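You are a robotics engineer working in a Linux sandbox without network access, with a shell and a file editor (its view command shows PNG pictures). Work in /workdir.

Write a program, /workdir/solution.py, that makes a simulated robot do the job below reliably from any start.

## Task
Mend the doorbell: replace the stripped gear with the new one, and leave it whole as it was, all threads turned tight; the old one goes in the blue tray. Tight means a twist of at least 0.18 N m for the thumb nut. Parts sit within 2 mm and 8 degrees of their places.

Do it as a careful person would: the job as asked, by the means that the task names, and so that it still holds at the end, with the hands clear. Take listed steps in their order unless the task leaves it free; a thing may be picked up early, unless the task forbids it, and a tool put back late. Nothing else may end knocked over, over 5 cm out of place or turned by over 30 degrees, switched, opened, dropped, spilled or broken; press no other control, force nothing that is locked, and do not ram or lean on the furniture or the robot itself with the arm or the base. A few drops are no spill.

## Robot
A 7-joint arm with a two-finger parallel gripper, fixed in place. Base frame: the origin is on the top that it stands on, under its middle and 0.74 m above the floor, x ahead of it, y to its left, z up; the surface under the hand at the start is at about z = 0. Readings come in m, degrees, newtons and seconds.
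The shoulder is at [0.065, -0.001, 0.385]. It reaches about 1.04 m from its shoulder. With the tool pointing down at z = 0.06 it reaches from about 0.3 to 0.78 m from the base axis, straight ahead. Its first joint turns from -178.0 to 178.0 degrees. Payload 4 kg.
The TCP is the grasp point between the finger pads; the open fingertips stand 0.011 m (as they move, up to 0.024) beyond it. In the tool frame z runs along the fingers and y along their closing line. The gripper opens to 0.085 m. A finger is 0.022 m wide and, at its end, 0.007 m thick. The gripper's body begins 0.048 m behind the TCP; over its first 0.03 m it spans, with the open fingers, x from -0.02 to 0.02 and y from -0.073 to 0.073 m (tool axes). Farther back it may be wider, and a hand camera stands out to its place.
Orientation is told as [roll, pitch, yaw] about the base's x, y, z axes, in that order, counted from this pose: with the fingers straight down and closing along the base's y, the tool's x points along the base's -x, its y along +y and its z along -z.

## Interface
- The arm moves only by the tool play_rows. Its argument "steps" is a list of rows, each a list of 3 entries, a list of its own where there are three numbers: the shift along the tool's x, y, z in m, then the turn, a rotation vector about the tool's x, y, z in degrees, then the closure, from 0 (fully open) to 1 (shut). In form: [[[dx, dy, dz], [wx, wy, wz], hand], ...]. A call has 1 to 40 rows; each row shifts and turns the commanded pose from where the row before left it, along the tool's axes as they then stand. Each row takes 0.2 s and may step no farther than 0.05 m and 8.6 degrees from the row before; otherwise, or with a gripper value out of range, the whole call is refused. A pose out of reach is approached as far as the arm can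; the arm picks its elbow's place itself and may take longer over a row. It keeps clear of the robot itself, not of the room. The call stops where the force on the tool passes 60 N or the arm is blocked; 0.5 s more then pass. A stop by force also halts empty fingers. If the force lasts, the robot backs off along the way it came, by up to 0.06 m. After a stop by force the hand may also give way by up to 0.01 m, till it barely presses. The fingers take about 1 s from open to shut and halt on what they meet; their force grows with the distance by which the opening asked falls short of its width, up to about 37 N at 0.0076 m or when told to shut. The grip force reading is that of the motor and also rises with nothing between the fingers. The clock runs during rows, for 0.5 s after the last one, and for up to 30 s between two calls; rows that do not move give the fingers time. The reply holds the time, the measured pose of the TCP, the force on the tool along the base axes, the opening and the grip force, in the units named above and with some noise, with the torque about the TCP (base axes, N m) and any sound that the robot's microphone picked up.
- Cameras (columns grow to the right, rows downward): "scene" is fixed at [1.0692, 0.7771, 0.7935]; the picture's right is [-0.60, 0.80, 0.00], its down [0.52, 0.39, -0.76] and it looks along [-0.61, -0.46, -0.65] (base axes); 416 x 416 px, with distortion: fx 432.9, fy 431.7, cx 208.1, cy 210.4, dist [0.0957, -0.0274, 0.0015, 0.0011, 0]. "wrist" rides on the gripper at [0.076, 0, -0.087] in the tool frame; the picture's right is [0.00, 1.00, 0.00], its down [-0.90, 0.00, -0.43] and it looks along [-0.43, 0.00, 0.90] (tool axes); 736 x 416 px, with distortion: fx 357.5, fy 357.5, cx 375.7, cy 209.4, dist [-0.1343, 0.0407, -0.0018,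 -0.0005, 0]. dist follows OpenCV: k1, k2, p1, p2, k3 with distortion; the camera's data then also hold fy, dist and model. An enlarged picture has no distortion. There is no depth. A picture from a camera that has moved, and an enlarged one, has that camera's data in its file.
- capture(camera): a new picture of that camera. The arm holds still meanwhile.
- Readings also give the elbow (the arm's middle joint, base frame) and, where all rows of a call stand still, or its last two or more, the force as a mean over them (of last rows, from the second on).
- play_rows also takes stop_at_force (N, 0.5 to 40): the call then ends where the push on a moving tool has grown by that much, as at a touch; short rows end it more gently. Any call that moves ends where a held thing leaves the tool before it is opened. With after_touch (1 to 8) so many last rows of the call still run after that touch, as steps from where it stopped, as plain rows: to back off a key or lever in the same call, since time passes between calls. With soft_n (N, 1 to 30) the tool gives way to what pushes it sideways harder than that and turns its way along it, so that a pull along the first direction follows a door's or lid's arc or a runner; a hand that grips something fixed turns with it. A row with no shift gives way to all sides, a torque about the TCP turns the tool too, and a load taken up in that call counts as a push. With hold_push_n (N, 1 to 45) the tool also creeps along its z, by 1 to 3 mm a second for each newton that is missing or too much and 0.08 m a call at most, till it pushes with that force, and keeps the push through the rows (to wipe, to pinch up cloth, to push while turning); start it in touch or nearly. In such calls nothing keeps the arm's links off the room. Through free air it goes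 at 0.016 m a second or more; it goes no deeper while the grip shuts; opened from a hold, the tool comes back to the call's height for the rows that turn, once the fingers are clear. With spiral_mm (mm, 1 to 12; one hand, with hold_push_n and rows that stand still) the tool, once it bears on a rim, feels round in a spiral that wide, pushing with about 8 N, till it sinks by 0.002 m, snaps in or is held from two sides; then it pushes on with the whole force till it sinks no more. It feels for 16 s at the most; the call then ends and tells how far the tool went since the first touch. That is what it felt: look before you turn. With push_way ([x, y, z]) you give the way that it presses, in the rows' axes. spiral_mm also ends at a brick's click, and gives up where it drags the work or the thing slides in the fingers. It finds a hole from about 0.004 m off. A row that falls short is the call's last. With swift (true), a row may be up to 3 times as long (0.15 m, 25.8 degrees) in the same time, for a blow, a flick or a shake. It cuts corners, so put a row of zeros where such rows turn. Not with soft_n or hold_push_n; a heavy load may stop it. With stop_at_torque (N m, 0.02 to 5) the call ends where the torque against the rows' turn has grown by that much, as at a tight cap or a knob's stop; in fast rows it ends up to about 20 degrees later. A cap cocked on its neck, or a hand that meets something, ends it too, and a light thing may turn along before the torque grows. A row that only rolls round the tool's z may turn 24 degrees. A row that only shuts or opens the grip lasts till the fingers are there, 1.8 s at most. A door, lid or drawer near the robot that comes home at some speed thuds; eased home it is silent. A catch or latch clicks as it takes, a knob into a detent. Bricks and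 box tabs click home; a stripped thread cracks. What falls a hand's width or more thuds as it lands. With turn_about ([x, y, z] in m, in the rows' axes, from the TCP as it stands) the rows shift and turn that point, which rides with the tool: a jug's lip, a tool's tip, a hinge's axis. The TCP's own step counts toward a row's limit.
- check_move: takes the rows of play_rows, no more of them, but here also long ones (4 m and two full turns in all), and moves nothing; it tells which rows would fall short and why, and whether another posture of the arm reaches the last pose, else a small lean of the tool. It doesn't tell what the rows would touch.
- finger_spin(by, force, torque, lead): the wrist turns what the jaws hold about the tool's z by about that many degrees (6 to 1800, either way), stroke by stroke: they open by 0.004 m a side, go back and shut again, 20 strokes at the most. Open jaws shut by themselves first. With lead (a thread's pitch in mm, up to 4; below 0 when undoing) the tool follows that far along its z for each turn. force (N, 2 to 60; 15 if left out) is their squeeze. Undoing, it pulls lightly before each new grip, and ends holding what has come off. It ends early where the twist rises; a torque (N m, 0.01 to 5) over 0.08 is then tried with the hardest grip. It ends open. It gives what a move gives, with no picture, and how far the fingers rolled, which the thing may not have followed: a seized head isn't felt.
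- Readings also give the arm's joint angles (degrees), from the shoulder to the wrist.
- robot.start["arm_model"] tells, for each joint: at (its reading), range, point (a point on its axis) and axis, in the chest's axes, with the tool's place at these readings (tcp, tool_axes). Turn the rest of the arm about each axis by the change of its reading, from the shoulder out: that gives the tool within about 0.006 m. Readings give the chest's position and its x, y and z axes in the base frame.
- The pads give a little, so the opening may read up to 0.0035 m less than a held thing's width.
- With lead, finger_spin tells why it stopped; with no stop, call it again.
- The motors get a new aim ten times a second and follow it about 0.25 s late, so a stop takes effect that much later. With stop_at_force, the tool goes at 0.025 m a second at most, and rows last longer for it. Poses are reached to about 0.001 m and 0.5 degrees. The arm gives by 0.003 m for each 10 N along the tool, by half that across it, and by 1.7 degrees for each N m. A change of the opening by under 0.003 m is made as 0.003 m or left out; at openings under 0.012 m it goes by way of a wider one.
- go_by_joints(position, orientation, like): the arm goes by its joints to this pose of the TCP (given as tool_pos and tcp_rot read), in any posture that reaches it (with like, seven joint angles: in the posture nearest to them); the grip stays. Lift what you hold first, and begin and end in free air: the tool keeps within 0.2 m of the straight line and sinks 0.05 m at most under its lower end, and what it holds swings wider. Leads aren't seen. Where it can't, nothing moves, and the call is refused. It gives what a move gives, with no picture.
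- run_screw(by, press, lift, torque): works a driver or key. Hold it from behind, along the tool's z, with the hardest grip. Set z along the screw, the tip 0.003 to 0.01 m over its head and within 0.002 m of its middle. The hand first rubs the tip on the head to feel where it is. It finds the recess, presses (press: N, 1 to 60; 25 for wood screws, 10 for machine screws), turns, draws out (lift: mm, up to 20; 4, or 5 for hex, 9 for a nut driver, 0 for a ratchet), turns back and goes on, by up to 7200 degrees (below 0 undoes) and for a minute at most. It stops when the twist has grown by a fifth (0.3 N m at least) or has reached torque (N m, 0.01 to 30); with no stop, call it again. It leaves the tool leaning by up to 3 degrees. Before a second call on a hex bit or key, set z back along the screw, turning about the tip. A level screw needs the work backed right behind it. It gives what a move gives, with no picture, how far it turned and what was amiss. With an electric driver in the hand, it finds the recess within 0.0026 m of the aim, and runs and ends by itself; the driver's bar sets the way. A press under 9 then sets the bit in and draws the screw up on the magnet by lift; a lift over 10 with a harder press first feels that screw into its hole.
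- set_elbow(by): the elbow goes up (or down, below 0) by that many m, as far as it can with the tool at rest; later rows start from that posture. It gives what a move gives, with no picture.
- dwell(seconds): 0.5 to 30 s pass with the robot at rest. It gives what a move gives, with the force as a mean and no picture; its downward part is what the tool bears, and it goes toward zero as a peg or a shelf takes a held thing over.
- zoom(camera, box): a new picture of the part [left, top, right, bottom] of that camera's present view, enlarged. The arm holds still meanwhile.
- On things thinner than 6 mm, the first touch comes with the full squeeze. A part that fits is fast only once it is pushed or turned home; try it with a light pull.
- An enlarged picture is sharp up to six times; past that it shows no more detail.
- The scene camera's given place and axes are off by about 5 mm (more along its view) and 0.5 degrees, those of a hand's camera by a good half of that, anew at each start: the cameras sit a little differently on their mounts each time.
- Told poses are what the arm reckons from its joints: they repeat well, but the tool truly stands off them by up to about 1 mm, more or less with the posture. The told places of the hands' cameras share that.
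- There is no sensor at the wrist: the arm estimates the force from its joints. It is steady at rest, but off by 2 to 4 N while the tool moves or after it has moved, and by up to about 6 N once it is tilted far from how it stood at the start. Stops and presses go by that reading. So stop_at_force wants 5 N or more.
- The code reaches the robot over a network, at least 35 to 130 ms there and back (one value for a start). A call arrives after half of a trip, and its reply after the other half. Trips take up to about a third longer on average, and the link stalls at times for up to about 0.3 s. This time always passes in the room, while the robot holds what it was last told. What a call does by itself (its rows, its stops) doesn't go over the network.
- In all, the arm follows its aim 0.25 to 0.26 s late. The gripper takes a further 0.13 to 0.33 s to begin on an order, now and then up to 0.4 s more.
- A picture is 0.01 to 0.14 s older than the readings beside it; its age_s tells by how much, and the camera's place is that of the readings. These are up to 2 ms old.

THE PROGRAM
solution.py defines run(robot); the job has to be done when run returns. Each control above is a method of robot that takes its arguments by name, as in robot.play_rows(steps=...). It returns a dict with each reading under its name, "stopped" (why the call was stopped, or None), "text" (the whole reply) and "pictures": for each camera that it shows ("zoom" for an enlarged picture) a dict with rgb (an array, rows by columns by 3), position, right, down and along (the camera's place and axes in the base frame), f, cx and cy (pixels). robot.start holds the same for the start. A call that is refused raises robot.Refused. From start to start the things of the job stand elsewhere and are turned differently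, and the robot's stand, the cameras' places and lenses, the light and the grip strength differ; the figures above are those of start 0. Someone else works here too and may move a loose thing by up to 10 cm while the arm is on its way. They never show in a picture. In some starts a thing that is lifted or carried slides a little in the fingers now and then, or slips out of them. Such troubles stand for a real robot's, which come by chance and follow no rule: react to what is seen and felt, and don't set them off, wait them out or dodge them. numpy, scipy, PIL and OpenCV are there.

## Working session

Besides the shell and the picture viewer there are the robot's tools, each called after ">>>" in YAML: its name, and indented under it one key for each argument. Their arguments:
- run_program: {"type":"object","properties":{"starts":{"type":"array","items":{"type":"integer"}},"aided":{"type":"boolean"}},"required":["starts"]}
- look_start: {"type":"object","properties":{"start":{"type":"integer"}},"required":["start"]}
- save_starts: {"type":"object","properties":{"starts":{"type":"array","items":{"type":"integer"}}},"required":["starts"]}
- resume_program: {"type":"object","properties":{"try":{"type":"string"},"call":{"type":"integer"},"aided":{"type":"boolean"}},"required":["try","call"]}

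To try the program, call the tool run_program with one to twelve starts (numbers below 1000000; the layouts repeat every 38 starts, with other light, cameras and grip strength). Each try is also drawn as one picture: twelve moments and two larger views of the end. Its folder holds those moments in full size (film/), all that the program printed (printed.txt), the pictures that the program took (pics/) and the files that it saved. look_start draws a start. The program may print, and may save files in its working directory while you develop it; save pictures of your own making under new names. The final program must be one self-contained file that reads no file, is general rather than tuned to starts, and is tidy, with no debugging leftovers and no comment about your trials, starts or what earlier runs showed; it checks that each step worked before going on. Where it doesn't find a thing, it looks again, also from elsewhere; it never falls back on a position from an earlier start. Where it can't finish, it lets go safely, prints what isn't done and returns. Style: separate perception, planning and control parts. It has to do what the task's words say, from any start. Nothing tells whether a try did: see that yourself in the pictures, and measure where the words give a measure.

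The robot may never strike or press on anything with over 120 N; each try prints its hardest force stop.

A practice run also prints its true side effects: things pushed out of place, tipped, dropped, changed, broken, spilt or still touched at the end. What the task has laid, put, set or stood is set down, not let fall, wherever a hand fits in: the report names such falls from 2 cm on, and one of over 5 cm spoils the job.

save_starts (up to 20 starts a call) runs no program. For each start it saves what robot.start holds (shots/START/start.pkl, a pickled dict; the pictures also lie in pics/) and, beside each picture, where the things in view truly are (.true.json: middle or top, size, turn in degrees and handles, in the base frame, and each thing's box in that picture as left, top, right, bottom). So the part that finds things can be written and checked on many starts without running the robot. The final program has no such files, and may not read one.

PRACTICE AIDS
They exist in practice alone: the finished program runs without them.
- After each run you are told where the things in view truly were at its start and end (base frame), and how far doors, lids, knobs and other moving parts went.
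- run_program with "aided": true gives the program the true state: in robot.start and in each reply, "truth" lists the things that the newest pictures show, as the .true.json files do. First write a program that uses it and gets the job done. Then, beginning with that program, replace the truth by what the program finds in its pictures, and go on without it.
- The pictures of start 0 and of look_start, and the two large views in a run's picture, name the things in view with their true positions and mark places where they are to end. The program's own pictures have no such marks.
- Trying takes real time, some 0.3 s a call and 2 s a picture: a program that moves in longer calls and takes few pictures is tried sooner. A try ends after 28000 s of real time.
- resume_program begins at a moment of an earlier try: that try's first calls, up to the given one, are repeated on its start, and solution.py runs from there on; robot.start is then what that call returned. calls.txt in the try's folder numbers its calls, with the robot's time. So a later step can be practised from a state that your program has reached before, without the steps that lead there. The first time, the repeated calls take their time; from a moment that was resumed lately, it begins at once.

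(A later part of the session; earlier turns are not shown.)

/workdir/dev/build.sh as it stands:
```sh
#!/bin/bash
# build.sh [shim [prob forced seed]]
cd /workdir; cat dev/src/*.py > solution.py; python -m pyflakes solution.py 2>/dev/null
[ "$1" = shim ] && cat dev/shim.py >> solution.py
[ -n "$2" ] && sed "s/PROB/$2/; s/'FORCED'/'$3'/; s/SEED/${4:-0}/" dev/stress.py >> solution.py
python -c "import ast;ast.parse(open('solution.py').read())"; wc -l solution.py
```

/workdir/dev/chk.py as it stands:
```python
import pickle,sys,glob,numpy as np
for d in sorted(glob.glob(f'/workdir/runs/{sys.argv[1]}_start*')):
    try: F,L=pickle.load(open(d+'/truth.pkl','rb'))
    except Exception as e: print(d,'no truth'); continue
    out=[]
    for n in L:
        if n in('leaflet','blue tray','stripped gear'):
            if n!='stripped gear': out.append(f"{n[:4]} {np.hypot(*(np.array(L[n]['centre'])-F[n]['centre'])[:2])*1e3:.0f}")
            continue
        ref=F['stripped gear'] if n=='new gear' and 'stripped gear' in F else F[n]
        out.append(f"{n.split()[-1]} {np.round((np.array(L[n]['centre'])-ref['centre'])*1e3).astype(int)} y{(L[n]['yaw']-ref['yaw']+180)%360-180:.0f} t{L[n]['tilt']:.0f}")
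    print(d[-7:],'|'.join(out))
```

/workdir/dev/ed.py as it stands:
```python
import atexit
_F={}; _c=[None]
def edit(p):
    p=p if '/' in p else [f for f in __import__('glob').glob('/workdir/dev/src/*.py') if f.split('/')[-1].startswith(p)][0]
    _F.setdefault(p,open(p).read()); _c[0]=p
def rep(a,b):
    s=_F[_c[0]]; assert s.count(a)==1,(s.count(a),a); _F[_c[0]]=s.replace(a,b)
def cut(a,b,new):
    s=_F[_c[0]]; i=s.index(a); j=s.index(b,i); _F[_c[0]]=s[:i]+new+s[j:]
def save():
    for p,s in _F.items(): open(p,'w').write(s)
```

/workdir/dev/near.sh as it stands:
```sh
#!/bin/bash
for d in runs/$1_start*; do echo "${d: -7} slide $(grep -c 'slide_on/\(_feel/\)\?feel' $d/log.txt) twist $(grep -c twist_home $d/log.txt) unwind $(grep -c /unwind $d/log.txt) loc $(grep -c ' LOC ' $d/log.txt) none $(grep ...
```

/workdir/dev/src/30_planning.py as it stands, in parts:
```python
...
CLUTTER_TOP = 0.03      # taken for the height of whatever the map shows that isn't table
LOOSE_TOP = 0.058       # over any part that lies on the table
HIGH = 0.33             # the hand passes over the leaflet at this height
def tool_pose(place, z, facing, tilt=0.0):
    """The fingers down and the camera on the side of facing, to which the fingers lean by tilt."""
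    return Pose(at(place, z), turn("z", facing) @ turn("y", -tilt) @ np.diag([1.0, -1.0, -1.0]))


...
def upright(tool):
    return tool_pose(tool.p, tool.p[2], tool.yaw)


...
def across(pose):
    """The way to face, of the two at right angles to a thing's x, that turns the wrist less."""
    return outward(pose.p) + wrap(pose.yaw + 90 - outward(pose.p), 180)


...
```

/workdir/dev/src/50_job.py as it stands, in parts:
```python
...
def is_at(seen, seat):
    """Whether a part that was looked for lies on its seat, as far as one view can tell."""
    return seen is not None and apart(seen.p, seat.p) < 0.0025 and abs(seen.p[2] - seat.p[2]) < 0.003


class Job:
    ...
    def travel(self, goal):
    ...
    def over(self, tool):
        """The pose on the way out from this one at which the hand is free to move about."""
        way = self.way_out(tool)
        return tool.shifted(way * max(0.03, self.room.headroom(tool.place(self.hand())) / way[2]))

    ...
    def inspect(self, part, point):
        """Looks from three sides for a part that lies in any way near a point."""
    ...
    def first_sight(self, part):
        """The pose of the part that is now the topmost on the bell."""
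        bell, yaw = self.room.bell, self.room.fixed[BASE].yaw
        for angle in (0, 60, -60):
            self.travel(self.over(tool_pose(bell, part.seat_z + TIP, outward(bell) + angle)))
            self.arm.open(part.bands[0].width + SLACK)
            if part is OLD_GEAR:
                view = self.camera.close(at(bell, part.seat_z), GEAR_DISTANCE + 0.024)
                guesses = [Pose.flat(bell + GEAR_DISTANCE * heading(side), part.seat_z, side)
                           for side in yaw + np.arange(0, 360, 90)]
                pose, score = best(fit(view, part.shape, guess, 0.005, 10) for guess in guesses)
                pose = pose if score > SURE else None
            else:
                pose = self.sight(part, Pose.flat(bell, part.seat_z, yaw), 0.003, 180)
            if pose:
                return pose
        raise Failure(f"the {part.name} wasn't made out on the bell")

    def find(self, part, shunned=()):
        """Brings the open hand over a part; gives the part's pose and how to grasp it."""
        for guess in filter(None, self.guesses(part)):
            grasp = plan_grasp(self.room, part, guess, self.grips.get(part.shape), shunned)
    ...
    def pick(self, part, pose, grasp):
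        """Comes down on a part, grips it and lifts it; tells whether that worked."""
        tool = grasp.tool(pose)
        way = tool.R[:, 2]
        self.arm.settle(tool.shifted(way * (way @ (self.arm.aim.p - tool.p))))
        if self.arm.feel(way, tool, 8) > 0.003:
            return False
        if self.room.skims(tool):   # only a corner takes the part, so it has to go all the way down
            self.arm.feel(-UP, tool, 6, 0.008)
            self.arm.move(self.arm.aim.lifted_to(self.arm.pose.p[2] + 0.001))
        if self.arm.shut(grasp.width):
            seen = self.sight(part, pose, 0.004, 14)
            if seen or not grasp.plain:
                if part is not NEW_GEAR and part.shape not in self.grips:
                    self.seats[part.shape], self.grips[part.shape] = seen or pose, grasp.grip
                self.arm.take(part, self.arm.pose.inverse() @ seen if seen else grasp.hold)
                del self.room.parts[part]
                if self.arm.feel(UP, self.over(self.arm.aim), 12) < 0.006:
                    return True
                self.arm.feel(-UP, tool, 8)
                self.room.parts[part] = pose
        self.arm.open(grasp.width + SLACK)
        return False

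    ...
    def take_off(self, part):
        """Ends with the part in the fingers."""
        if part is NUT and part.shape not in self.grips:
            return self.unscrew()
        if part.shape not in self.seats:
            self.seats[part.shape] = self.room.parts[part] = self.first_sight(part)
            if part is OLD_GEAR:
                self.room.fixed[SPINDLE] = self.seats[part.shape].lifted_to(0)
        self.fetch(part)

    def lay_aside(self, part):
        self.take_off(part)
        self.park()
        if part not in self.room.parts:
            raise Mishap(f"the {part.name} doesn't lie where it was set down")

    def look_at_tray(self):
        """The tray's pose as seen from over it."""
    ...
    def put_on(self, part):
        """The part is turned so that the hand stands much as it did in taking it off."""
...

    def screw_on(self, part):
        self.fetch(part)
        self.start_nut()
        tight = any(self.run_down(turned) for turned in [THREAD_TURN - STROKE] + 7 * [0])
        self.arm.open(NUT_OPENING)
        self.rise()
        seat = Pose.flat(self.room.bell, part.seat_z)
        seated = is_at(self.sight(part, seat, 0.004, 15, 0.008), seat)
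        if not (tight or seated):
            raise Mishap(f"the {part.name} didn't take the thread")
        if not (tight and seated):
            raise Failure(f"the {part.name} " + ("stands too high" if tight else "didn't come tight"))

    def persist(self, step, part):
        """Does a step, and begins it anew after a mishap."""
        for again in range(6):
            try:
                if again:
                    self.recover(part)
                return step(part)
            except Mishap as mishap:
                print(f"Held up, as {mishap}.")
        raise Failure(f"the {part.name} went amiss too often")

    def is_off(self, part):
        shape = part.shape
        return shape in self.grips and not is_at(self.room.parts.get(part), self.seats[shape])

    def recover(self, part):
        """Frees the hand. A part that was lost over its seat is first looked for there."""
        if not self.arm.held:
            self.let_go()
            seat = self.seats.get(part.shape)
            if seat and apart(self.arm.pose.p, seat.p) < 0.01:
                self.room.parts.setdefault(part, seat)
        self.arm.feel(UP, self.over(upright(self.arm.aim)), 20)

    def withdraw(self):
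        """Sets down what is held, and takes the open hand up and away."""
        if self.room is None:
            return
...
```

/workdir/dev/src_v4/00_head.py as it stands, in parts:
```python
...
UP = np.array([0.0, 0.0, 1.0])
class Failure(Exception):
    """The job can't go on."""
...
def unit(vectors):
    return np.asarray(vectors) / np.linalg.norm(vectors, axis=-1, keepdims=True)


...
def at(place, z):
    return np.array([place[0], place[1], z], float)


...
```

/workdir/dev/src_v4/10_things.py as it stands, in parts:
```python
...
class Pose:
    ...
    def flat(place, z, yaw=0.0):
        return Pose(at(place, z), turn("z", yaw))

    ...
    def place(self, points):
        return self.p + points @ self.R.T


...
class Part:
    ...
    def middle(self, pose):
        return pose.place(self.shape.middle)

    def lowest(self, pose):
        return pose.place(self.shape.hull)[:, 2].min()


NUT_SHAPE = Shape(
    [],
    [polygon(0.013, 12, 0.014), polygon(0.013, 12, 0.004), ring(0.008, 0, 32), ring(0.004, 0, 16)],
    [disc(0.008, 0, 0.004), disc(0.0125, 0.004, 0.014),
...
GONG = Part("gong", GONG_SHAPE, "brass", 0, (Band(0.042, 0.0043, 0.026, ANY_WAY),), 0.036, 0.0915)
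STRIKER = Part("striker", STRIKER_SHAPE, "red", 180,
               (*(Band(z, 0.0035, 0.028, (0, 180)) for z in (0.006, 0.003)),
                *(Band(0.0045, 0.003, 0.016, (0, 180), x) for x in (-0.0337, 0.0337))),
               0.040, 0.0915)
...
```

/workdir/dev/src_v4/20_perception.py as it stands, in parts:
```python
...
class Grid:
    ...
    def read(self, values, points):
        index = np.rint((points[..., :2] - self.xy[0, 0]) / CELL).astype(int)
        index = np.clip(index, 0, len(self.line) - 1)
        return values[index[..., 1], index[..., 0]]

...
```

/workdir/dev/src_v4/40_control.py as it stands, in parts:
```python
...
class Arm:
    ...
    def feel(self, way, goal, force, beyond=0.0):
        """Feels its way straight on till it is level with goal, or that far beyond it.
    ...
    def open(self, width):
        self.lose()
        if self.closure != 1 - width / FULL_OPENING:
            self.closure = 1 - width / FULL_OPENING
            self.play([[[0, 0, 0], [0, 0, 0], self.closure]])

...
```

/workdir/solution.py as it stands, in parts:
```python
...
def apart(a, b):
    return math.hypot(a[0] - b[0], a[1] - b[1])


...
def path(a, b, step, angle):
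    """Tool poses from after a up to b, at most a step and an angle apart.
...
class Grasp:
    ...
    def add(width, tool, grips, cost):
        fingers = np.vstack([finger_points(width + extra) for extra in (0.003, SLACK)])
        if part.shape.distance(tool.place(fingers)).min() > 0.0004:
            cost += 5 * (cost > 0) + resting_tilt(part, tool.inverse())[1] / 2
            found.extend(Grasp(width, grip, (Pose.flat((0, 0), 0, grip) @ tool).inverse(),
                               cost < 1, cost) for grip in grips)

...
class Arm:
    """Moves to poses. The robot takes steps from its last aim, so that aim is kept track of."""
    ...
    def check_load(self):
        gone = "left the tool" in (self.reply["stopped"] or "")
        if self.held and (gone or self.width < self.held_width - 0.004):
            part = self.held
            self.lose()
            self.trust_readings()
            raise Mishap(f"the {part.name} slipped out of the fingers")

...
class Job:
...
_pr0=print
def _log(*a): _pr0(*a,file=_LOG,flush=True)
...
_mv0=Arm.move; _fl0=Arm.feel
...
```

```bash
cd /workdir && cat > /tmp/e.py <<'EOF'
exec(open('/workdir/dev/ed.py').read())
edit('10')
rep('''    def lowest(self, pose):
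        return pose.place(self.shape.hull)[:, 2].min()
''','''    def lowest(self, pose):
        return pose.place(self.shape.hull)[:, 2].min()

    def seated(self, pose):
        """The level pose at the height of its seat that is nearest to this one."""
        return Pose.flat(self.middle(pose), self.seat_z, pose.yaw)
''')
save()
edit('30')
rep('LOOSE_TOP = 0.058 ','LOOSE_TOP = 0.051 ')
save()
edit('50')
rep('''        """The pose of the part that is now the topmost on the bell."""''',
    '''        """The pose of the part that is now the topmost on the bell, level or knocked askew."""''')
rep('''            if pose:
                return pose
        raise Failure(f"the {part.name} wasn't made out on the bell")
''','''            if pose:
                return pose
        pose = self.inspect(part, at(bell, part.seat_z))
        if pose is None:
            raise Failure(f"the {part.name} wasn't made out on the bell")
        return pose
''')
rep('''                    self.seats[part.shape], self.grips[part.shape] = seen or pose, grasp.grip
''','''                    self.seats[part.shape] = part.seated(seen or pose)
                    self.grips[part.shape] = grasp.grip
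''')
rep('''            self.seats[part.shape] = self.room.parts[part] = self.first_sight(part)
''','''            self.room.parts[part] = self.first_sight(part)
            self.seats[part.shape] = part.seated(self.room.parts[part])
''')
rep('''        self.take_off(part)
        tray = self.look_at_tray()
        if self.set_down''','''        """The part comes down beside the post, so that it passes low over the tray."""
        tray, bell = self.look_at_tray(), self.room.bell
        self.take_off(part)
        self.travel(self.over(tool_pose(bell + 0.11 * unit(tray.p[:2] - bell), 0, across(tray))))
        if self.set_down''')
rep('''    def screw_on(self, part):''','''    def reseat(self, part):
        if self.is_off(part) or not is_at(self.find(part)[0], self.seats[part.shape]):
            self.put_on(part)

    def screw_on(self, part):''')
rep('''                    self.recover(part)
''','''                    self.recover(step, part)
''')
rep('''    def recover(self, part):''','''    def recover(self, step, part):''')
rep('''                self.room.parts.setdefault(part, seat)
        self.arm.feel(UP, self.over(upright(self.arm.aim)), 20)
''','''                self.room.parts.setdefault(part, seat)
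        self.arm.feel(UP, self.over(upright(self.arm.aim)), 20)
        if (step, part) == (self.put_on, GONG):     # it may have knocked the striker askew
            self.lay_aside(GONG)
            self.persist(self.reseat, STRIKER)
''')
save()
EOF
python /tmp/e.py; grep -n "INJECT" -B3 -A3 runs/038_start160/log.txt | cut -c1-150; sed -n 1,400p runs/038_start160/calls.txt | sed -n '125,165p' | cut -c1-100 | head -5
```

```text
136-        TRUE brass gong (0.566, -0.127, 0.127) 135.0 0 0.104
137-100 set_down/travel/_move/move steps=6 t 197.0 [0.5119, -0.1992, 0.1652] [-0.2, -0.1, 165.4] F [-0.3, 0.9, -3.0] Tz 0.05 w 0.0256 j3 -22 j7 -8  
138-        TRUE brass gong (0.512, -0.199, 0.127) 135.0 0 0.104
139:    INJECT N gong
140-101 park/set_down/travel/_move/_drop steps=1 t 198.2 [0.512, -0.1999, 0.1655] [-0.2, -0.1, 165.3] F [-0.5, 0.6, -1.1] Tz 0.04 w 0.046 j3 -22 j7 -8
141-        TRUE brass gong (0.51, -0.182, 0.042) 125.0 24 -0.005
142-102 park/set_down/travel/_move/_drop steps=1 t 199.7 [0.512, -0.1998, 0.1653] [-0.2, -0.1, 165.3] F [-0.3, 0.5, -1.1] Tz 0.04 w 0.0 j3 -22 j7 -8  
125 247.8 s play_rows
126 248.6 s play_rows
127 251.1 s play_rows
128 252.5 s play_rows
129 252.5 s zoom
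```

```bash
cd /workdir && cat > dev/stress2.py <<'EOF'

# ---- stress: the gong is dropped close to the post, both ways (development only)
_ST={'rng':None,'done':set()}; _mv0=Arm.move; _JOB=[]
_ji=Job.__init__
def _init(s,r): _ji(s,r); _JOB.append(s); _ST['rng']=np.random.default_rng(int(r.start['pictures']['scene']['f']*1000))
Job.__init__=_init
def _move(arm,*goals):
    import sys; fr=sys._getframe(1); st=[]
    while fr: st.append(fr.f_code.co_name); fr=fr.f_back
    step=[x for x in st if x in('lay_aside','put_on','recover')]; key=step[-1] if step else None
    if arm.held is GONG and st[0]=='travel' and key in('lay_aside','put_on') and key not in _ST['done']:
        _ST['done'].add(key); d=_ST['rng'].uniform(0.05,0.10); poses=[arm.aim]
        for g in goals: poses+=path(poses[-1],g,0.01,8)
        k=int(np.argmin([abs(apart(p.p,_JOB[0].room.bell)-d) for p in poses])); _mv0(arm,*poses[1:k+1:2],poses[k])
        _pr0(f'[{d*1e3:.0f}]',end=''); _log('    INJECT',d)
        arm.robot.play_rows(steps=[[[0,0,0],[0,0,0],1-(arm.width+0.02)/0.085]])
        arm.reply=arm.robot.play_rows(steps=[[[0,0,0],[0,0,0],1.0]]); arm.held_width=1; arm.check_load()
    return _mv0(arm,*goals)
Arm.move=_move
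EOF
dev/build.sh shim; cat dev/stress2.py >> solution.py
```

```text
1870 solution.py
```

>>> run_program:
  starts: [160,171,172,173,174,175,176,178]
  aided: true

```text
start 160: the program ran to its end; ended at 972 s after 524 calls; force stops 0; side effects: none; picture: runs/039_start160/film.png
truly, at the start (base frame, m): new gear middle [0.568, -0.271, 0.004], turned -94.0 degrees; brass gong middle [0.566, -0.127, 0.059], turned 135.0 degrees; thumb nut middle [0.566, -0.127, 0.094], turned 135.0 degrees; scrap top [0.389, 0.021, 0.004], turned 131.0 degrees; blue tray middle [0.389, 0.021, 0.013], turned 131.0 degrees
truly, at the end (base frame, m): brass gong middle [0.565, -0.127, 0.059], turned -49.0 degrees; thumb nut middle [0.566, -0.127, 0.094], turned -18.0 degrees; stripped gear middle [0.39, 0.023, 0.008], turned -149.0 degrees; blue tray middle [0.389, 0.021, 0.013], turned 131.0 degrees; leaflet middle [0.359, -0.367, 0.133], turned 118.0 degrees
[99]gong slipped. striker slipped. [98]gong slipped. gong slipped. The doorbell is mended.

start 171: the program ran to its end; ended at 782 s after 428 calls; force stops 0; side effects: none; picture: runs/039_start171/film.png
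truly, at the start (base frame, m): new gear middle [0.768, -0.127, 0.004], turned 38.0 degrees; brass gong middle [0.636, -0.127, 0.059], turned 135.0 degrees; thumb nut middle [0.636, -0.127, 0.094], turned 135.0 degrees; scrap top [0.46, 0.021, 0.004], turned 131.0 degrees; maple block middle [0.298, 0.289, 0.01], turned -135.0 degrees; blue tray middle [0.46, 0.021, 0.013], turned 131.0 degrees; walnut strip middle [0.194, 0.174, 0.01], turned -134.0 degrees; maple block middle [0.247, 0.34, 0.01], turned -134.0 degrees; walnut strip middle [0.156, 0.211, 0.01], turned -134.0 degrees
truly, at the end (base frame, m): brass gong middle [0.637, -0.128, 0.059], turned 81.0 degrees; thumb nut middle [0.636, -0.127, 0.094], turned -15.0 degrees; stripped gear middle [0.424, 0.042, 0.008], turned -149.0 degrees; scrap top [0.424, 0.042, 0.004], turned 134.0 degrees; leaflet middle [0.435, -0.283, 0.133], turned 135.0 degrees; blue tray middle [0.424, 0.042, 0.013], turned 134.0 degrees
[67]gong slipped. [52]gong slipped. The doorbell is mended.

start 172: the program ran to its end; ended at 1260 s after 608 calls; force stops 0; side effects: none; picture: runs/039_start172/film.png
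truly, at the start (base frame, m): new gear middle [0.256, -0.555, 0.004], turned -91.0 degrees; brass gong middle [0.26, -0.39, 0.059], turned 90.0 degrees; thumb nut middle [0.26, -0.39, 0.094], turned 90.0 degrees; scrap top [0.24, -0.16, 0.004], turned 86.0 degrees; leaflet middle [0.031, -0.4, 0.133], turned 81.0 degrees
truly, at the end (base frame, m): brass gong middle [0.26, -0.391, 0.059], turned -166.0 degrees; thumb nut middle [0.327, -0.69, 0.013], turned -160.0 degrees; stripped gear middle [0.242, -0.159, 0.008], turned 163.0 degrees; scrap top [0.24, -0.16, 0.004], turned 86.0 degrees; leaflet middle [0.031, -0.4, 0.133], turned 81.0 degrees
[99]gong slipped. gong slipped. [98]gong slipped. thumb nut slipped. Stopped, as the thumb nut wasn't found within reach. Not done: screw on the thumb nut

start 173: the program ran to its end; ended at 870 s after 465 calls; force stops 0; side effects: none; picture: runs/039_start173/film.png
truly, at the start (base frame, m): new gear middle [0.78, -0.009, 0.004], turned 65.0 degrees; brass gong middle [0.495, 0.085, 0.059], turned 135.0 degrees; thumb nut middle [0.495, 0.085, 0.094], turned 135.0 degrees; scrap top [0.318, 0.233, 0.004], turned 131.0 degrees; leaflet middle [0.354, -0.06, 0.133], turned 138.0 degrees
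truly, at the end (base frame, m): brass gong middle [0.495, 0.085, 0.059], turned 13.0 degrees; thumb nut middle [0.495, 0.085, 0.094], turned -43.0 degrees; stripped gear middle [0.318, 0.232, 0.008], turned -149.0 degrees; scrap top [0.318, 0.233, 0.004], turned 131.0 degrees; leaflet middle [0.354, -0.06, 0.133], turned 138.0 degrees; blue tray middle [0.318, 0.233, 0.013], turned 131.0 degrees
gong slipped. gong slipped. [98]gong slipped. pinion slipped. [61]gong slipped. The doorbell is mended.

start 174: the program ran to its end; ended at 885 s after 475 calls; force stops 0; side effects: none; picture: runs/039_start174/film.png
truly, at the start (base frame, m): new gear middle [0.761, -0.103, 0.004], turned -87.0 degrees; brass gong middle [0.566, 0.014, 0.059], turned 135.0 degrees; thumb nut middle [0.566, 0.014, 0.094], turned 135.0 degrees; scrap top [0.389, 0.163, 0.004], turned 131.0 degrees; blue tray middle [0.389, 0.163, 0.013], turned 131.0 degrees
truly, at the end (base frame, m): new gear middle [0.586, -0.006, 0.031], turned 131.0 degrees; steel pinion middle [0.566, 0.014, 0.039], turned 135.0 degrees; red striker middle [0.566, 0.015, 0.045], turned -135.0 degrees; brass gong middle [0.676, -0.176, 0.023], turned -108.0 degrees; thumb nut middle [0.529, 0.189, 0.012], turned -135.0 degrees; stripped gear middle [0.389, 0.163, 0.008], turned -152.0 degrees; scrap top [0.389, 0.163, 0.004], turned 131.0 degrees; leaflet middle [0.487, -0.197, 0.133], turned 137.0 degrees; orbital sander cord middle [0.981, -0.418, 0.009]
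[97]gong slipped. [91]gong slipped. Stopped, as the gong wasn't found within reach. Not done: put on the gong; screw on the thumb nut

start 175: the program ran to its end; ended at 798 s after 432 calls; force stops 0; side effects: none; picture: runs/039_start175/film.png
truly, at the start (base frame, m): new gear middle [0.786, -0.151, 0.004], turned 26.0 degrees; brass gong middle [0.636, -0.127, 0.059], turned 135.0 degrees; thumb nut middle [0.636, -0.127, 0.094], turned 135.0 degrees; scrap top [0.46, 0.021, 0.004], turned 131.0 degrees; leaflet middle [0.489, -0.291, 0.133], turned 134.0 degrees
truly, at the end (base frame, m): brass gong middle [0.637, -0.128, 0.059], turned 57.0 degrees; thumb nut middle [0.636, -0.127, 0.094], turned -80.0 degrees; stripped gear middle [0.453, 0.022, 0.008], turned -149.0 degrees; scrap top [0.452, 0.022, 0.004], turned 131.0 degrees; leaflet middle [0.489, -0.291, 0.133], turned 134.0 degrees; blue tray middle [0.452, 0.022, 0.013], turned 131.0 degrees
[99]gong slipped. [98]gong slipped. The doorbell is mended.

start 176: the program ran to its end; ended at 923 s after 493 calls; force stops 0; side effects: none; picture: runs/039_start176/film.png
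truly, at the start (base frame, m): new gear middle [0.851, -0.267, 0.004], turned -35.0 degrees; brass gong middle [0.636, -0.127, 0.059], turned 135.0 degrees; thumb nut middle [0.636, -0.127, 0.094], turned 135.0 degrees; scrap top [0.46, 0.021, 0.004], turned 131.0 degrees; blue tray middle [0.46, 0.021, 0.013], turned 131.0 degrees; maple block middle [0.298, 0.289, 0.01], turned -135.0 degrees; walnut strip middle [0.194, 0.174, 0.01], turned -135.0 degrees
truly, at the end (base frame, m): brass gong middle [0.636, -0.127, 0.059], turned -41.0 degrees; thumb nut middle [0.636, -0.127, 0.094], turned -16.0 degrees; stripped gear middle [0.46, 0.021, 0.008], turned -149.0 degrees; scrap top [0.46, 0.021, 0.004], turned 131.0 degrees; blue tray middle [0.46, 0.021, 0.013], turned 131.0 degrees; leaflet middle [0.376, -0.343, 0.133], turned 138.0 degrees
[80]gong slipped. [96]gong slipped. The doorbell is mended.

start 178: the program ran to its end; ended at 768 s after 312 calls; force stops 0; side effects: none; picture: runs/039_start178/film.png
truly, at the start (base frame, m): new gear middle [0.736, -0.221, 0.004], turned -14.0 degrees; brass gong middle [0.601, -0.163, 0.059], turned 135.0 degrees; thumb nut middle [0.601, -0.163, 0.094], turned 135.0 degrees; scrap top [0.424, -0.014, 0.004], turned 131.0 degrees; maple block middle [0.262, 0.254, 0.01], turned -135.0 degrees; blue tray middle [0.424, -0.014, 0.013], turned 131.0 degrees; maple block middle [0.211, 0.305, 0.01], turned -134.0 degrees; walnut strip middle [0.158, 0.139, 0.01], turned -135.0 degrees
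truly, at the end (base frame, m): new gear middle [0.527, -0.327, 0.004], turned 16.0 degrees; steel pinion middle [0.601, -0.163, 0.039], turned 136.0 degrees; red striker middle [0.6, -0.163, 0.05], turned -134.0 degrees; brass gong middle [0.581, -0.315, 0.023], turned -58.0 degrees; thumb nut middle [0.666, -0.315, 0.012], turned -133.0 degrees; stripped gear middle [0.621, -0.183, 0.031], turned 135.0 degrees; scrap top [0.424, -0.014, 0.004], turned 131.0 degrees; leaflet middle [0.364, -0.389, 0.133], turned 133.0 degrees
[92]gong slipped. Stopped, as the new gear wasn't found within reach. Not done: take off the gong; take off the striker; take off the pinion; lay in the tray the stripped gear; put on the new gear; put on the pinion; put on the striker; put on the gong; screw on the thumb nut
```

```bash
cd /workdir && python dev/chk.py 039; dev/near.sh 039; for s in 171 175; do grep -nE "TRUE blue" -B3 runs/039_start$s/log.txt | cut -c1-150 | tail -9; done; echo; grep -nE "TRUE (thumb)|FIT nut|LOC|GRASP|SAY|INJ" runs/039_start172/log.txt | cut -c1-190 | tail -32
```

```text
tart160 gear [-1  0  0] y-180 t0|gong [-1  0  0] y176 t0|nut [0 0 0] y-153 t0|blue 0|leaf 0|pinion [ 0 -1  0] y0 t0|striker [ 0 -1  0] y-180 t0
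tart171 gear [-1  0  0] y-180 t0|gong [ 1 -1  0] y-54 t0|nut [0 0 0] y-150 t0|blue 42|leaf 0|pinion [1 0 0] y0 t0|striker [ 1 -1  0] y0 t0
tart172 gear [0 1 0] y90 t0|gong [ 0 -1  0] y104 t0|nut [  67 -300  -81] y110 t90|leaf 0|blue 0|pinion [0 0 0] y-1 t0|striker [-1 -1  0] y-1 t0
tart173 gear [0 0 0] y178 t0|gong [0 0 0] y-122 t0|nut [0 0 0] y-178 t0|leaf 0|blue 0|pinion [0 0 0] y87 t0|striker [0 0 0] y-5 t0
tart174 gear [0 0 0] y-4 t0|gong [ 110 -190  -36] y117 t180|nut [-37 175 -82] y90 t0|blue 0|leaf 7|pinion [0 0 0] y0 t0|striker [0 1 0] y0 t0
tart175 gear [0 0 0] y90 t0|gong [ 1 -1  0] y-78 t0|nut [0 0 0] y145 t0|leaf 0|blue 8|pinion [0 0 0] y0 t0|striker [1 0 0] y0 t0|square [0 0 0] y0 t0
tart176 gear [0 0 0] y90 t0|gong [0 0 0] y-176 t0|nut [0 0 0] y-151 t0|blue 0|leaf 0|pinion [0 0 0] y2 t0|striker [ 1  1 -5] y2 t0
tart178 gear [ -94 -144  -27] y-119 t0|gong [ -20 -152  -36] y167 t180|nut [  65 -152  -82] y92 t0|blue 0|leaf 0|pinion [0 0 0] y0 t0|striker [0 0 0] y0 t16
tart160 slide 5 twist 1 unwind 0 loc 6 none 0 low 1 stops:  2 : the held thing left the tool; the commanded pose;
tart171 slide 5 twist 1 unwind 0 loc 3 none 0 low 0 stops: 
tart172 slide 4 twist 0 unwind 3 loc 27 none 0 low 5 stops:  2 : the held thing left the tool; the commanded pose;
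tart173 slide 5 twist 1 unwind 0 loc 4 none 0 low 0 stops:  3 : the held thing left the tool; the commanded pose;
tart174 slide 3 twist 0 unwind 0 loc 12 none 5 low 6 stops: 
tart175 slide 5 twist 1 unwind 2 loc 3 none 0 low 0 stops: 
tart176 slide 5 twist 1 unwind 0 loc 5 none 0 low 4 stops: 
tart178 slide 0 twist 0 unwind 2 loc 22 none 11 low 0 stops: 
1-        TRUE new gear (0.768, -0.127, 0.004) 38.0 0 0.0
2-        TRUE brass gong (0.636, -0.127, 0.059) 135.0 0 0.036
3-        TRUE thumb nut (0.636, -0.127, 0.094) 135.0 0 0.082
4:        TRUE blue tray (0.46, 0.021, 0.013) 131.0 0 0.0
--
166-    INJECT 0.06742647722577813
167-117 lay_aside/park/set_down/travel/_move steps=1 t 236.6 [0.613, -0.0634, 0.1663] [-0.1, -0.3, 165.0] F [2.7, 0.5, -0.3] Tz -0.11 w 0.0452 j3 -29 
168-        TRUE brass gong (0.556, -0.036, 0.034) 167.0 13 -0.004
169:        TRUE blue tray (0.424, 0.042, 0.013) 134.0 0 0.0
170-121 lay_aside/park/set_down/travel/_move steps=1 t 243.7 [0.6006, -0.0353, 0.1663] [0.0, 0.3, 164.2] F [-0.2, -1.3, 0.1] Tz -0.06 w 0.0461 j3 -28 
171-        TRUE new gear (0.603, 0.049, 0.004) 22.0 0 0.0
172-        TRUE brass gong (0.584, -0.006, 0.036) 131.0 15 -0.004
173:        TRUE blue tray (0.454, 0.022, 0.013) 131.0 0 0.0
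--
212-    FIT gong [ 0.5895 -0.0077  0.0142] yaw 0.6 lean 15.7 score 0.193 d [0.  0.4 0. ] cpu 0.0 ERR [0.8 0.9 0.4] yaw -0.4 truetilt 15
213-151 <genexpr>/pick_up/pick/feel steps=13 stop_at_forc=12 t 306.9 [0.575, -0.0003, 0.1242] [6.7, 14.3, -179.5] F [1.2, -1.0, -3.7] Tz 0.06 w 0.0259
214-        TRUE brass gong (0.584, -0.005, 0.087) 131.0 15 0.047
215:        TRUE blue tray (0.452, 0.022, 0.013) 131.0 0 0.0

597:    FIT nut [ 0.3075 -0.6278  0.    ] yaw 31.9 lean 0.0 score 0.242 d [-0.9 -0.3  0. ] cpu 0.1 ERR [-0.5 -0.8  0.4] yaw -1.1 truetilt 0
599:        TRUE thumb nut (0.308, -0.627, 0.063) -177.0 0 0.051
601:        TRUE thumb nut (0.327, -0.69, 0.013) -160.0 90 -0.002
602:    SAY Held up, as the thumb nut slipped out of the fingers.
622:    LOC nut [ 0.331  -0.7022  0.0127] yaw 24.2 lean 91.8 score 0.024 from [ 0.328 -0.694  0.012] cpu 8.2 ERR [-0.9 -0.8 -0.7] yaw 4.2 truetilt 90
629:    LOC nut [ 0.1277 -0.4133  0.0374] yaw 134.3 lean 101.1 score 0.004 from [ 0.13  -0.403  0.012] cpu 8.1 ERR [-187.3  274.6   22. ] yaw -5.7 truetilt 90
636:    LOC nut [ 0.5021 -0.7278  0.0113] yaw -15.4 lean 30.0 score 0.055 from [ 0.514 -0.733  0.012] cpu 5.7 ERR [175.1 -31.6   9.1] yaw -5.4 truetilt 90
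637:    GRASP thumb nut lean 30 w 0.025 grip 45 plain False tilt 27 rest [10.  0.] wt 87 cpu 0.3
641:    FIT nut [ 5.002e-01 -7.300e-01  4.000e-04] yaw -11.0 lean 30.0 score 0.087 d [ -1.9  -2.2 -10.8] cpu 0.2 ERR [173.2 -33.8  -1.8] yaw -1.0 truetilt 90
647:    GRASP thumb nut lean 30 w 0.025 grip 285 plain False tilt 40 rest [10.  0.] wt -29 cpu 0.3
650:    FIT nut [ 0.4955 -0.7368  0.004 ] yaw -14.5 lean 30.0 score 0.021 d [-4.7 -6.7  0. ] cpu 0.1 ERR [168.5 -40.5   1.8] yaw -4.5 truetilt 90
668:    LOC nut [ 0.331  -0.7024  0.0126] yaw 25.1 lean 93.1 score 0.021 from [ 0.326 -0.694  0.012] cpu 8.2 ERR [-1.  -1.1 -1.1] yaw 5.1 truetilt 90
675:    LOC nut [ 0.5737 -0.6612  0.0335] yaw -29.9 lean 89.3 score 0.010 from [ 0.56  -0.685  0.012] cpu 5.6 ERR [240.4  18.   20.6] yaw 10.1 truetilt 90
682:    LOC nut [ 0.248  -0.4886  0.0044] yaw -119.7 lean 105.5 score 0.023 from [ 0.272 -0.49   0.012] cpu 7.9 ERR [-67.  201.5 -11.9] yaw 10.3 truetilt 90
699:    LOC nut [ 0.3301 -0.701   0.0143] yaw 23.9 lean 90.3 score 0.036 from [ 0.322 -0.699  0.012] cpu 7.8 ERR [-1.9  0.4  1.2] yaw 3.9 truetilt 90
706:    LOC nut [ 0.0113 -0.6217  0.0237] yaw -8.7 lean 94.5 score 0.013 from [ 0.025 -0.621  0.012] cpu 7.4 ERR [-313.9   80.6    9.8] yaw 1.3 truetilt 90
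713:    LOC nut [-0.0527 -0.2459 -0.0049] yaw 3.2 lean 26.6 score 0.020 from [-0.062 -0.249  0.012] cpu 9.0 ERR [-382.2  439.1   -6.8] yaw 13.2 truetilt 90
720:    LOC nut [-0.1842 -0.4641 -0.012 ] yaw -0.7 lean 7.1 score 0.005 from [-0.179 -0.456  0.012] cpu 7.5 ERR [-512.7  225.4  -12.6] yaw 9.3 truetilt 90
737:    LOC nut [ 0.3305 -0.7016  0.0135] yaw 24.6 lean 92.0 score 0.031 from [ 0.323 -0.696  0.012] cpu 6.4 ERR [-1.5 -0.3  0.1] yaw 4.6 truetilt 90
744:    LOC nut [ 0.2487 -0.1592  0.0167] yaw -160.7 lean 119.0 score 0.015 from [ 0.272 -0.153  0.016] cpu 7.3 ERR [-67.5 529.2  -2.3] yaw -0.7 truetilt 90
751:    LOC nut [ 0.2662 -0.4889  0.0227] yaw -0.1 lean 93.4 score 0.024 from [ 0.272 -0.474  0.031] cpu 7.1 ERR [-60.7 213.5   8.9] yaw 9.9 truetilt 90
758:    LOC nut [ 0.4876 -0.0433  0.0347] yaw 6.1 lean 58.4 score 0.013 from [ 0.503 -0.042  0.012] cpu 7.3 ERR [163.5 636.5  28.2] yaw -13.9 truetilt 90
777:    LOC nut [-0.0414 -0.2378  0.0119] yaw -162.7 lean 98.9 score 0.010 from [-0.063 -0.244  0.012] cpu 8.7 ERR [-380.6  453.7   -3.1] yaw -2.7 truetilt 90
784:    LOC nut [ 0.0342 -0.6202  0.0428] yaw 8.8 lean 98.7 score 0.008 from [ 0.027 -0.619  0.012] cpu 9.1 ERR [-294.1   82.    27.9] yaw -11.2 truetilt 90
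791:    LOC nut [ 0.3304 -0.7011  0.0143] yaw 23.9 lean 90.3 score 0.031 from [ 0.327 -0.7    0.012] cpu 8.0 ERR [-1.6  0.3  1.2] yaw 3.9 truetilt 90
798:    LOC nut [-0.0102 -0.1829  0.0108] yaw -6.2 lean 81.5 score 0.012 from [-0.018 -0.166  0.012] cpu 8.8 ERR [-3.353e+02  5.193e+02 -4.000e-01] yaw 3.8 truetilt 90
815:    LOC nut [-0.0522 -0.2409 -0.0029] yaw 1.5 lean 44.0 score 0.012 from [-0.063 -0.242  0.012] cpu 8.3 ERR [-382.3  441.    -7. ] yaw 11.5 truetilt 90
822:    LOC nut [-0.1833 -0.4613 -0.0053] yaw -5.7 lean 16.5 score 0.008 from [-0.18  -0.458  0.012] cpu 9.1 ERR [-511.3  225.3   -6.4] yaw 4.3 truetilt 90
829:    LOC nut [ 0.4239 -0.083   0.0007] yaw 47.3 lean 76.6 score 0.013 from [ 0.435 -0.083  0.012] cpu 8.8 ERR [109.  606.8  -9.4] yaw -2.7 truetilt 90
836:    LOC nut [-0.0943 -0.3453  0.0102] yaw -7.5 lean 125.4 score 0.005 from [-0.105 -0.362  0.012] cpu 8.4 ERR [-422.   334.5  -10.1] yaw 2.5 truetilt 90
837:    SAY Stopped, as the thumb nut wasn't found within reach.
839:    SAY Not done: screw on the thumb nut
```

```bash
cd /workdir && for s in 174 178; do echo == $s; grep -nE "TRUE (brass|red)|FIT gong|LOC gong|GRASP|SAY|INJ" runs/039_start$s/log.txt | cut -c1-170 | tail -22; done; for s in 160 171 172 173 174 175 176 178; do echo $s; grep -A8 INJECT runs/039_start$s/log.txt | grep "TRUE brass"; done
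```

```text
== 174
551:    GRASP gong lean 0 w 0.026 grip 225 plain True tilt 0 rest [0. 0.] wt -123 cpu 0.0
555:    FIT gong [ 0.6731 -0.134   0.    ] yaw -0.2 lean 0.0 score 0.126 d [-0.5  0.2  0. ] cpu 0.1 ERR [-0.9 -0.  -0. ] yaw -0.2 truetilt 0
560:        TRUE brass gong (0.673, -0.133, 0.023) -179.0 0 0.0
561:    FIT gong [ 0.673  -0.1336  0.    ] yaw -0.2 lean 0.0 score 0.141 d [-0.2  0.4  0. ] cpu 0.1 ERR [-0.  -0.6 -0. ] yaw -0.2 truetilt 0
563:        TRUE brass gong (0.673, -0.134, 0.075) -179.0 0 0.052
565:        TRUE brass gong (0.616, -0.055, 0.128) -108.0 0 0.105
566:    INJECT 0.09072358232910582
569:        TRUE brass gong (0.663, -0.176, 0.027) -152.0 154 -0.026
572:        TRUE brass gong (0.676, -0.176, 0.023) -108.0 180 0.0
573:    SAY Held up, as the gong slipped out of the fingers.
593:    LOC gong [ 0.6767 -0.1742  0.0411] yaw 0.3 lean 179.9 score 0.331 from [ 0.688 -0.185  0.023] cpu 8.6 ERR [ 0.7  1.9 -4.9] yaw 0.3 truetilt 180
594:    GRASP none gong
611:    LOC gong [ 0.6743 -0.1754  0.0405] yaw 119.9 lean 179.6 score 0.292 from [ 0.685 -0.181  0.023] cpu 8.7 ERR [-1.6  0.7 -5.5] yaw -0.1 truetilt 180
612:    GRASP none gong
629:    LOC gong [ 0.6769 -0.1746  0.041 ] yaw 0.0 lean 179.8 score 0.340 from [ 0.682 -0.182  0.023] cpu 8.5 ERR [ 0.9  1.4 -5. ] yaw 0.0 truetilt 180
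630:    GRASP none gong
647:    LOC gong [ 0.675  -0.1771  0.0417] yaw -0.0 lean 178.0 score 0.167 from [ 0.685 -0.174  0.023] cpu 8.7 ERR [-1.  -0.3 -4.3] yaw -0.0 truetilt 180
648:    GRASP none gong
665:    LOC gong [ 0.676  -0.1736  0.0417] yaw 0.1 lean 179.4 score 0.239 from [ 0.689 -0.183  0.023] cpu 8.7 ERR [ 0.2  2.3 -4.3] yaw 0.1 truetilt 180
666:    GRASP none gong
667:    SAY Stopped, as the gong wasn't found within reach.
670:    SAY Not done: put on the gong; screw on the thumb nut
== 178
161:        TRUE brass gong (0.601, -0.164, 0.127) 135.0 0 0.104
163:        TRUE brass gong (0.521, -0.202, 0.127) 135.0 0 0.104
164:    INJECT 0.09161909854222786
167:        TRUE brass gong (0.58, -0.314, 0.024) -57.0 179 0.0
169:        TRUE brass gong (0.581, -0.315, 0.023) -58.0 180 0.0
170:    SAY Held up, as the gong slipped out of the fingers.
177:        TRUE red striker (0.6, -0.163, 0.05) -134.0 16 0.033
193:    LOC gong [ 0.5803 -0.3142  0.0429] yaw -0.0 lean 178.0 score 0.180 from [ 0.591 -0.333  0.023] cpu 6.4 ERR [ 0.   0.4 -3.1] yaw -0.0 truetilt 180
194:    GRASP none gong
195:    GRASP new gear lean 0 w 0.0355 grip 348.75 plain True tilt 0 rest [0. 0.] wt 6 cpu 0.0
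196:    GRASP none new gear
197:    GRASP none gong
215:    GRASP none new gear
216:    GRASP none gong
264:    GRASP none new gear
265:    GRASP none gong
318:    GRASP none new gear
319:    GRASP none gong
339:    GRASP none new gear
340:    GRASP none gong
400:    SAY Stopped, as the new gear wasn't found within reach.
402:    SAY Not done: take off the gong; take off the striker; take off the pinion; lay in the tray the stripped gear; put on the new gear; put on the pinion; put on the 
160
        TRUE brass gong (0.676, -0.171, 0.034) 132.0 13 -0.004
        TRUE brass gong (0.667, -0.167, 0.035) 180.0 14 -0.004
171
        TRUE brass gong (0.556, -0.036, 0.034) 167.0 13 -0.004
        TRUE brass gong (0.635, -0.108, 0.071) 129.0 32 0.016
172
        TRUE brass gong (0.248, -0.516, 0.037) 120.0 7 0.006
        TRUE brass gong (0.226, -0.546, 0.023) 102.0 0 0.0
        TRUE brass gong (0.226, -0.546, 0.023) 100.0 0 0.0
173
        TRUE brass gong (0.604, -0.071, 0.024) 116.0 1 0.0
        TRUE brass gong (0.604, -0.07, 0.023) 110.0 0 0.0
        TRUE brass gong (0.532, 0.006, 0.04) -123.0 21 -0.008
174
        TRUE brass gong (0.67, -0.079, 0.027) -178.0 5 -0.002
        TRUE brass gong (0.663, -0.176, 0.027) -152.0 154 -0.026
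        TRUE brass gong (0.676, -0.176, 0.023) -108.0 180 0.0
175
        TRUE brass gong (0.584, -0.006, 0.036) 131.0 15 -0.004
        TRUE brass gong (0.593, -0.018, 0.034) 104.0 13 -0.002
176
        TRUE brass gong (0.633, -0.234, 0.035) 127.0 14 -0.006
        TRUE brass gong (0.615, -0.258, 0.033) -175.0 11 -0.004
178
        TRUE brass gong (0.58, -0.314, 0.024) -57.0 179 0.0
        TRUE brass gong (0.581, -0.315, 0.023) -58.0 180 0.0
```

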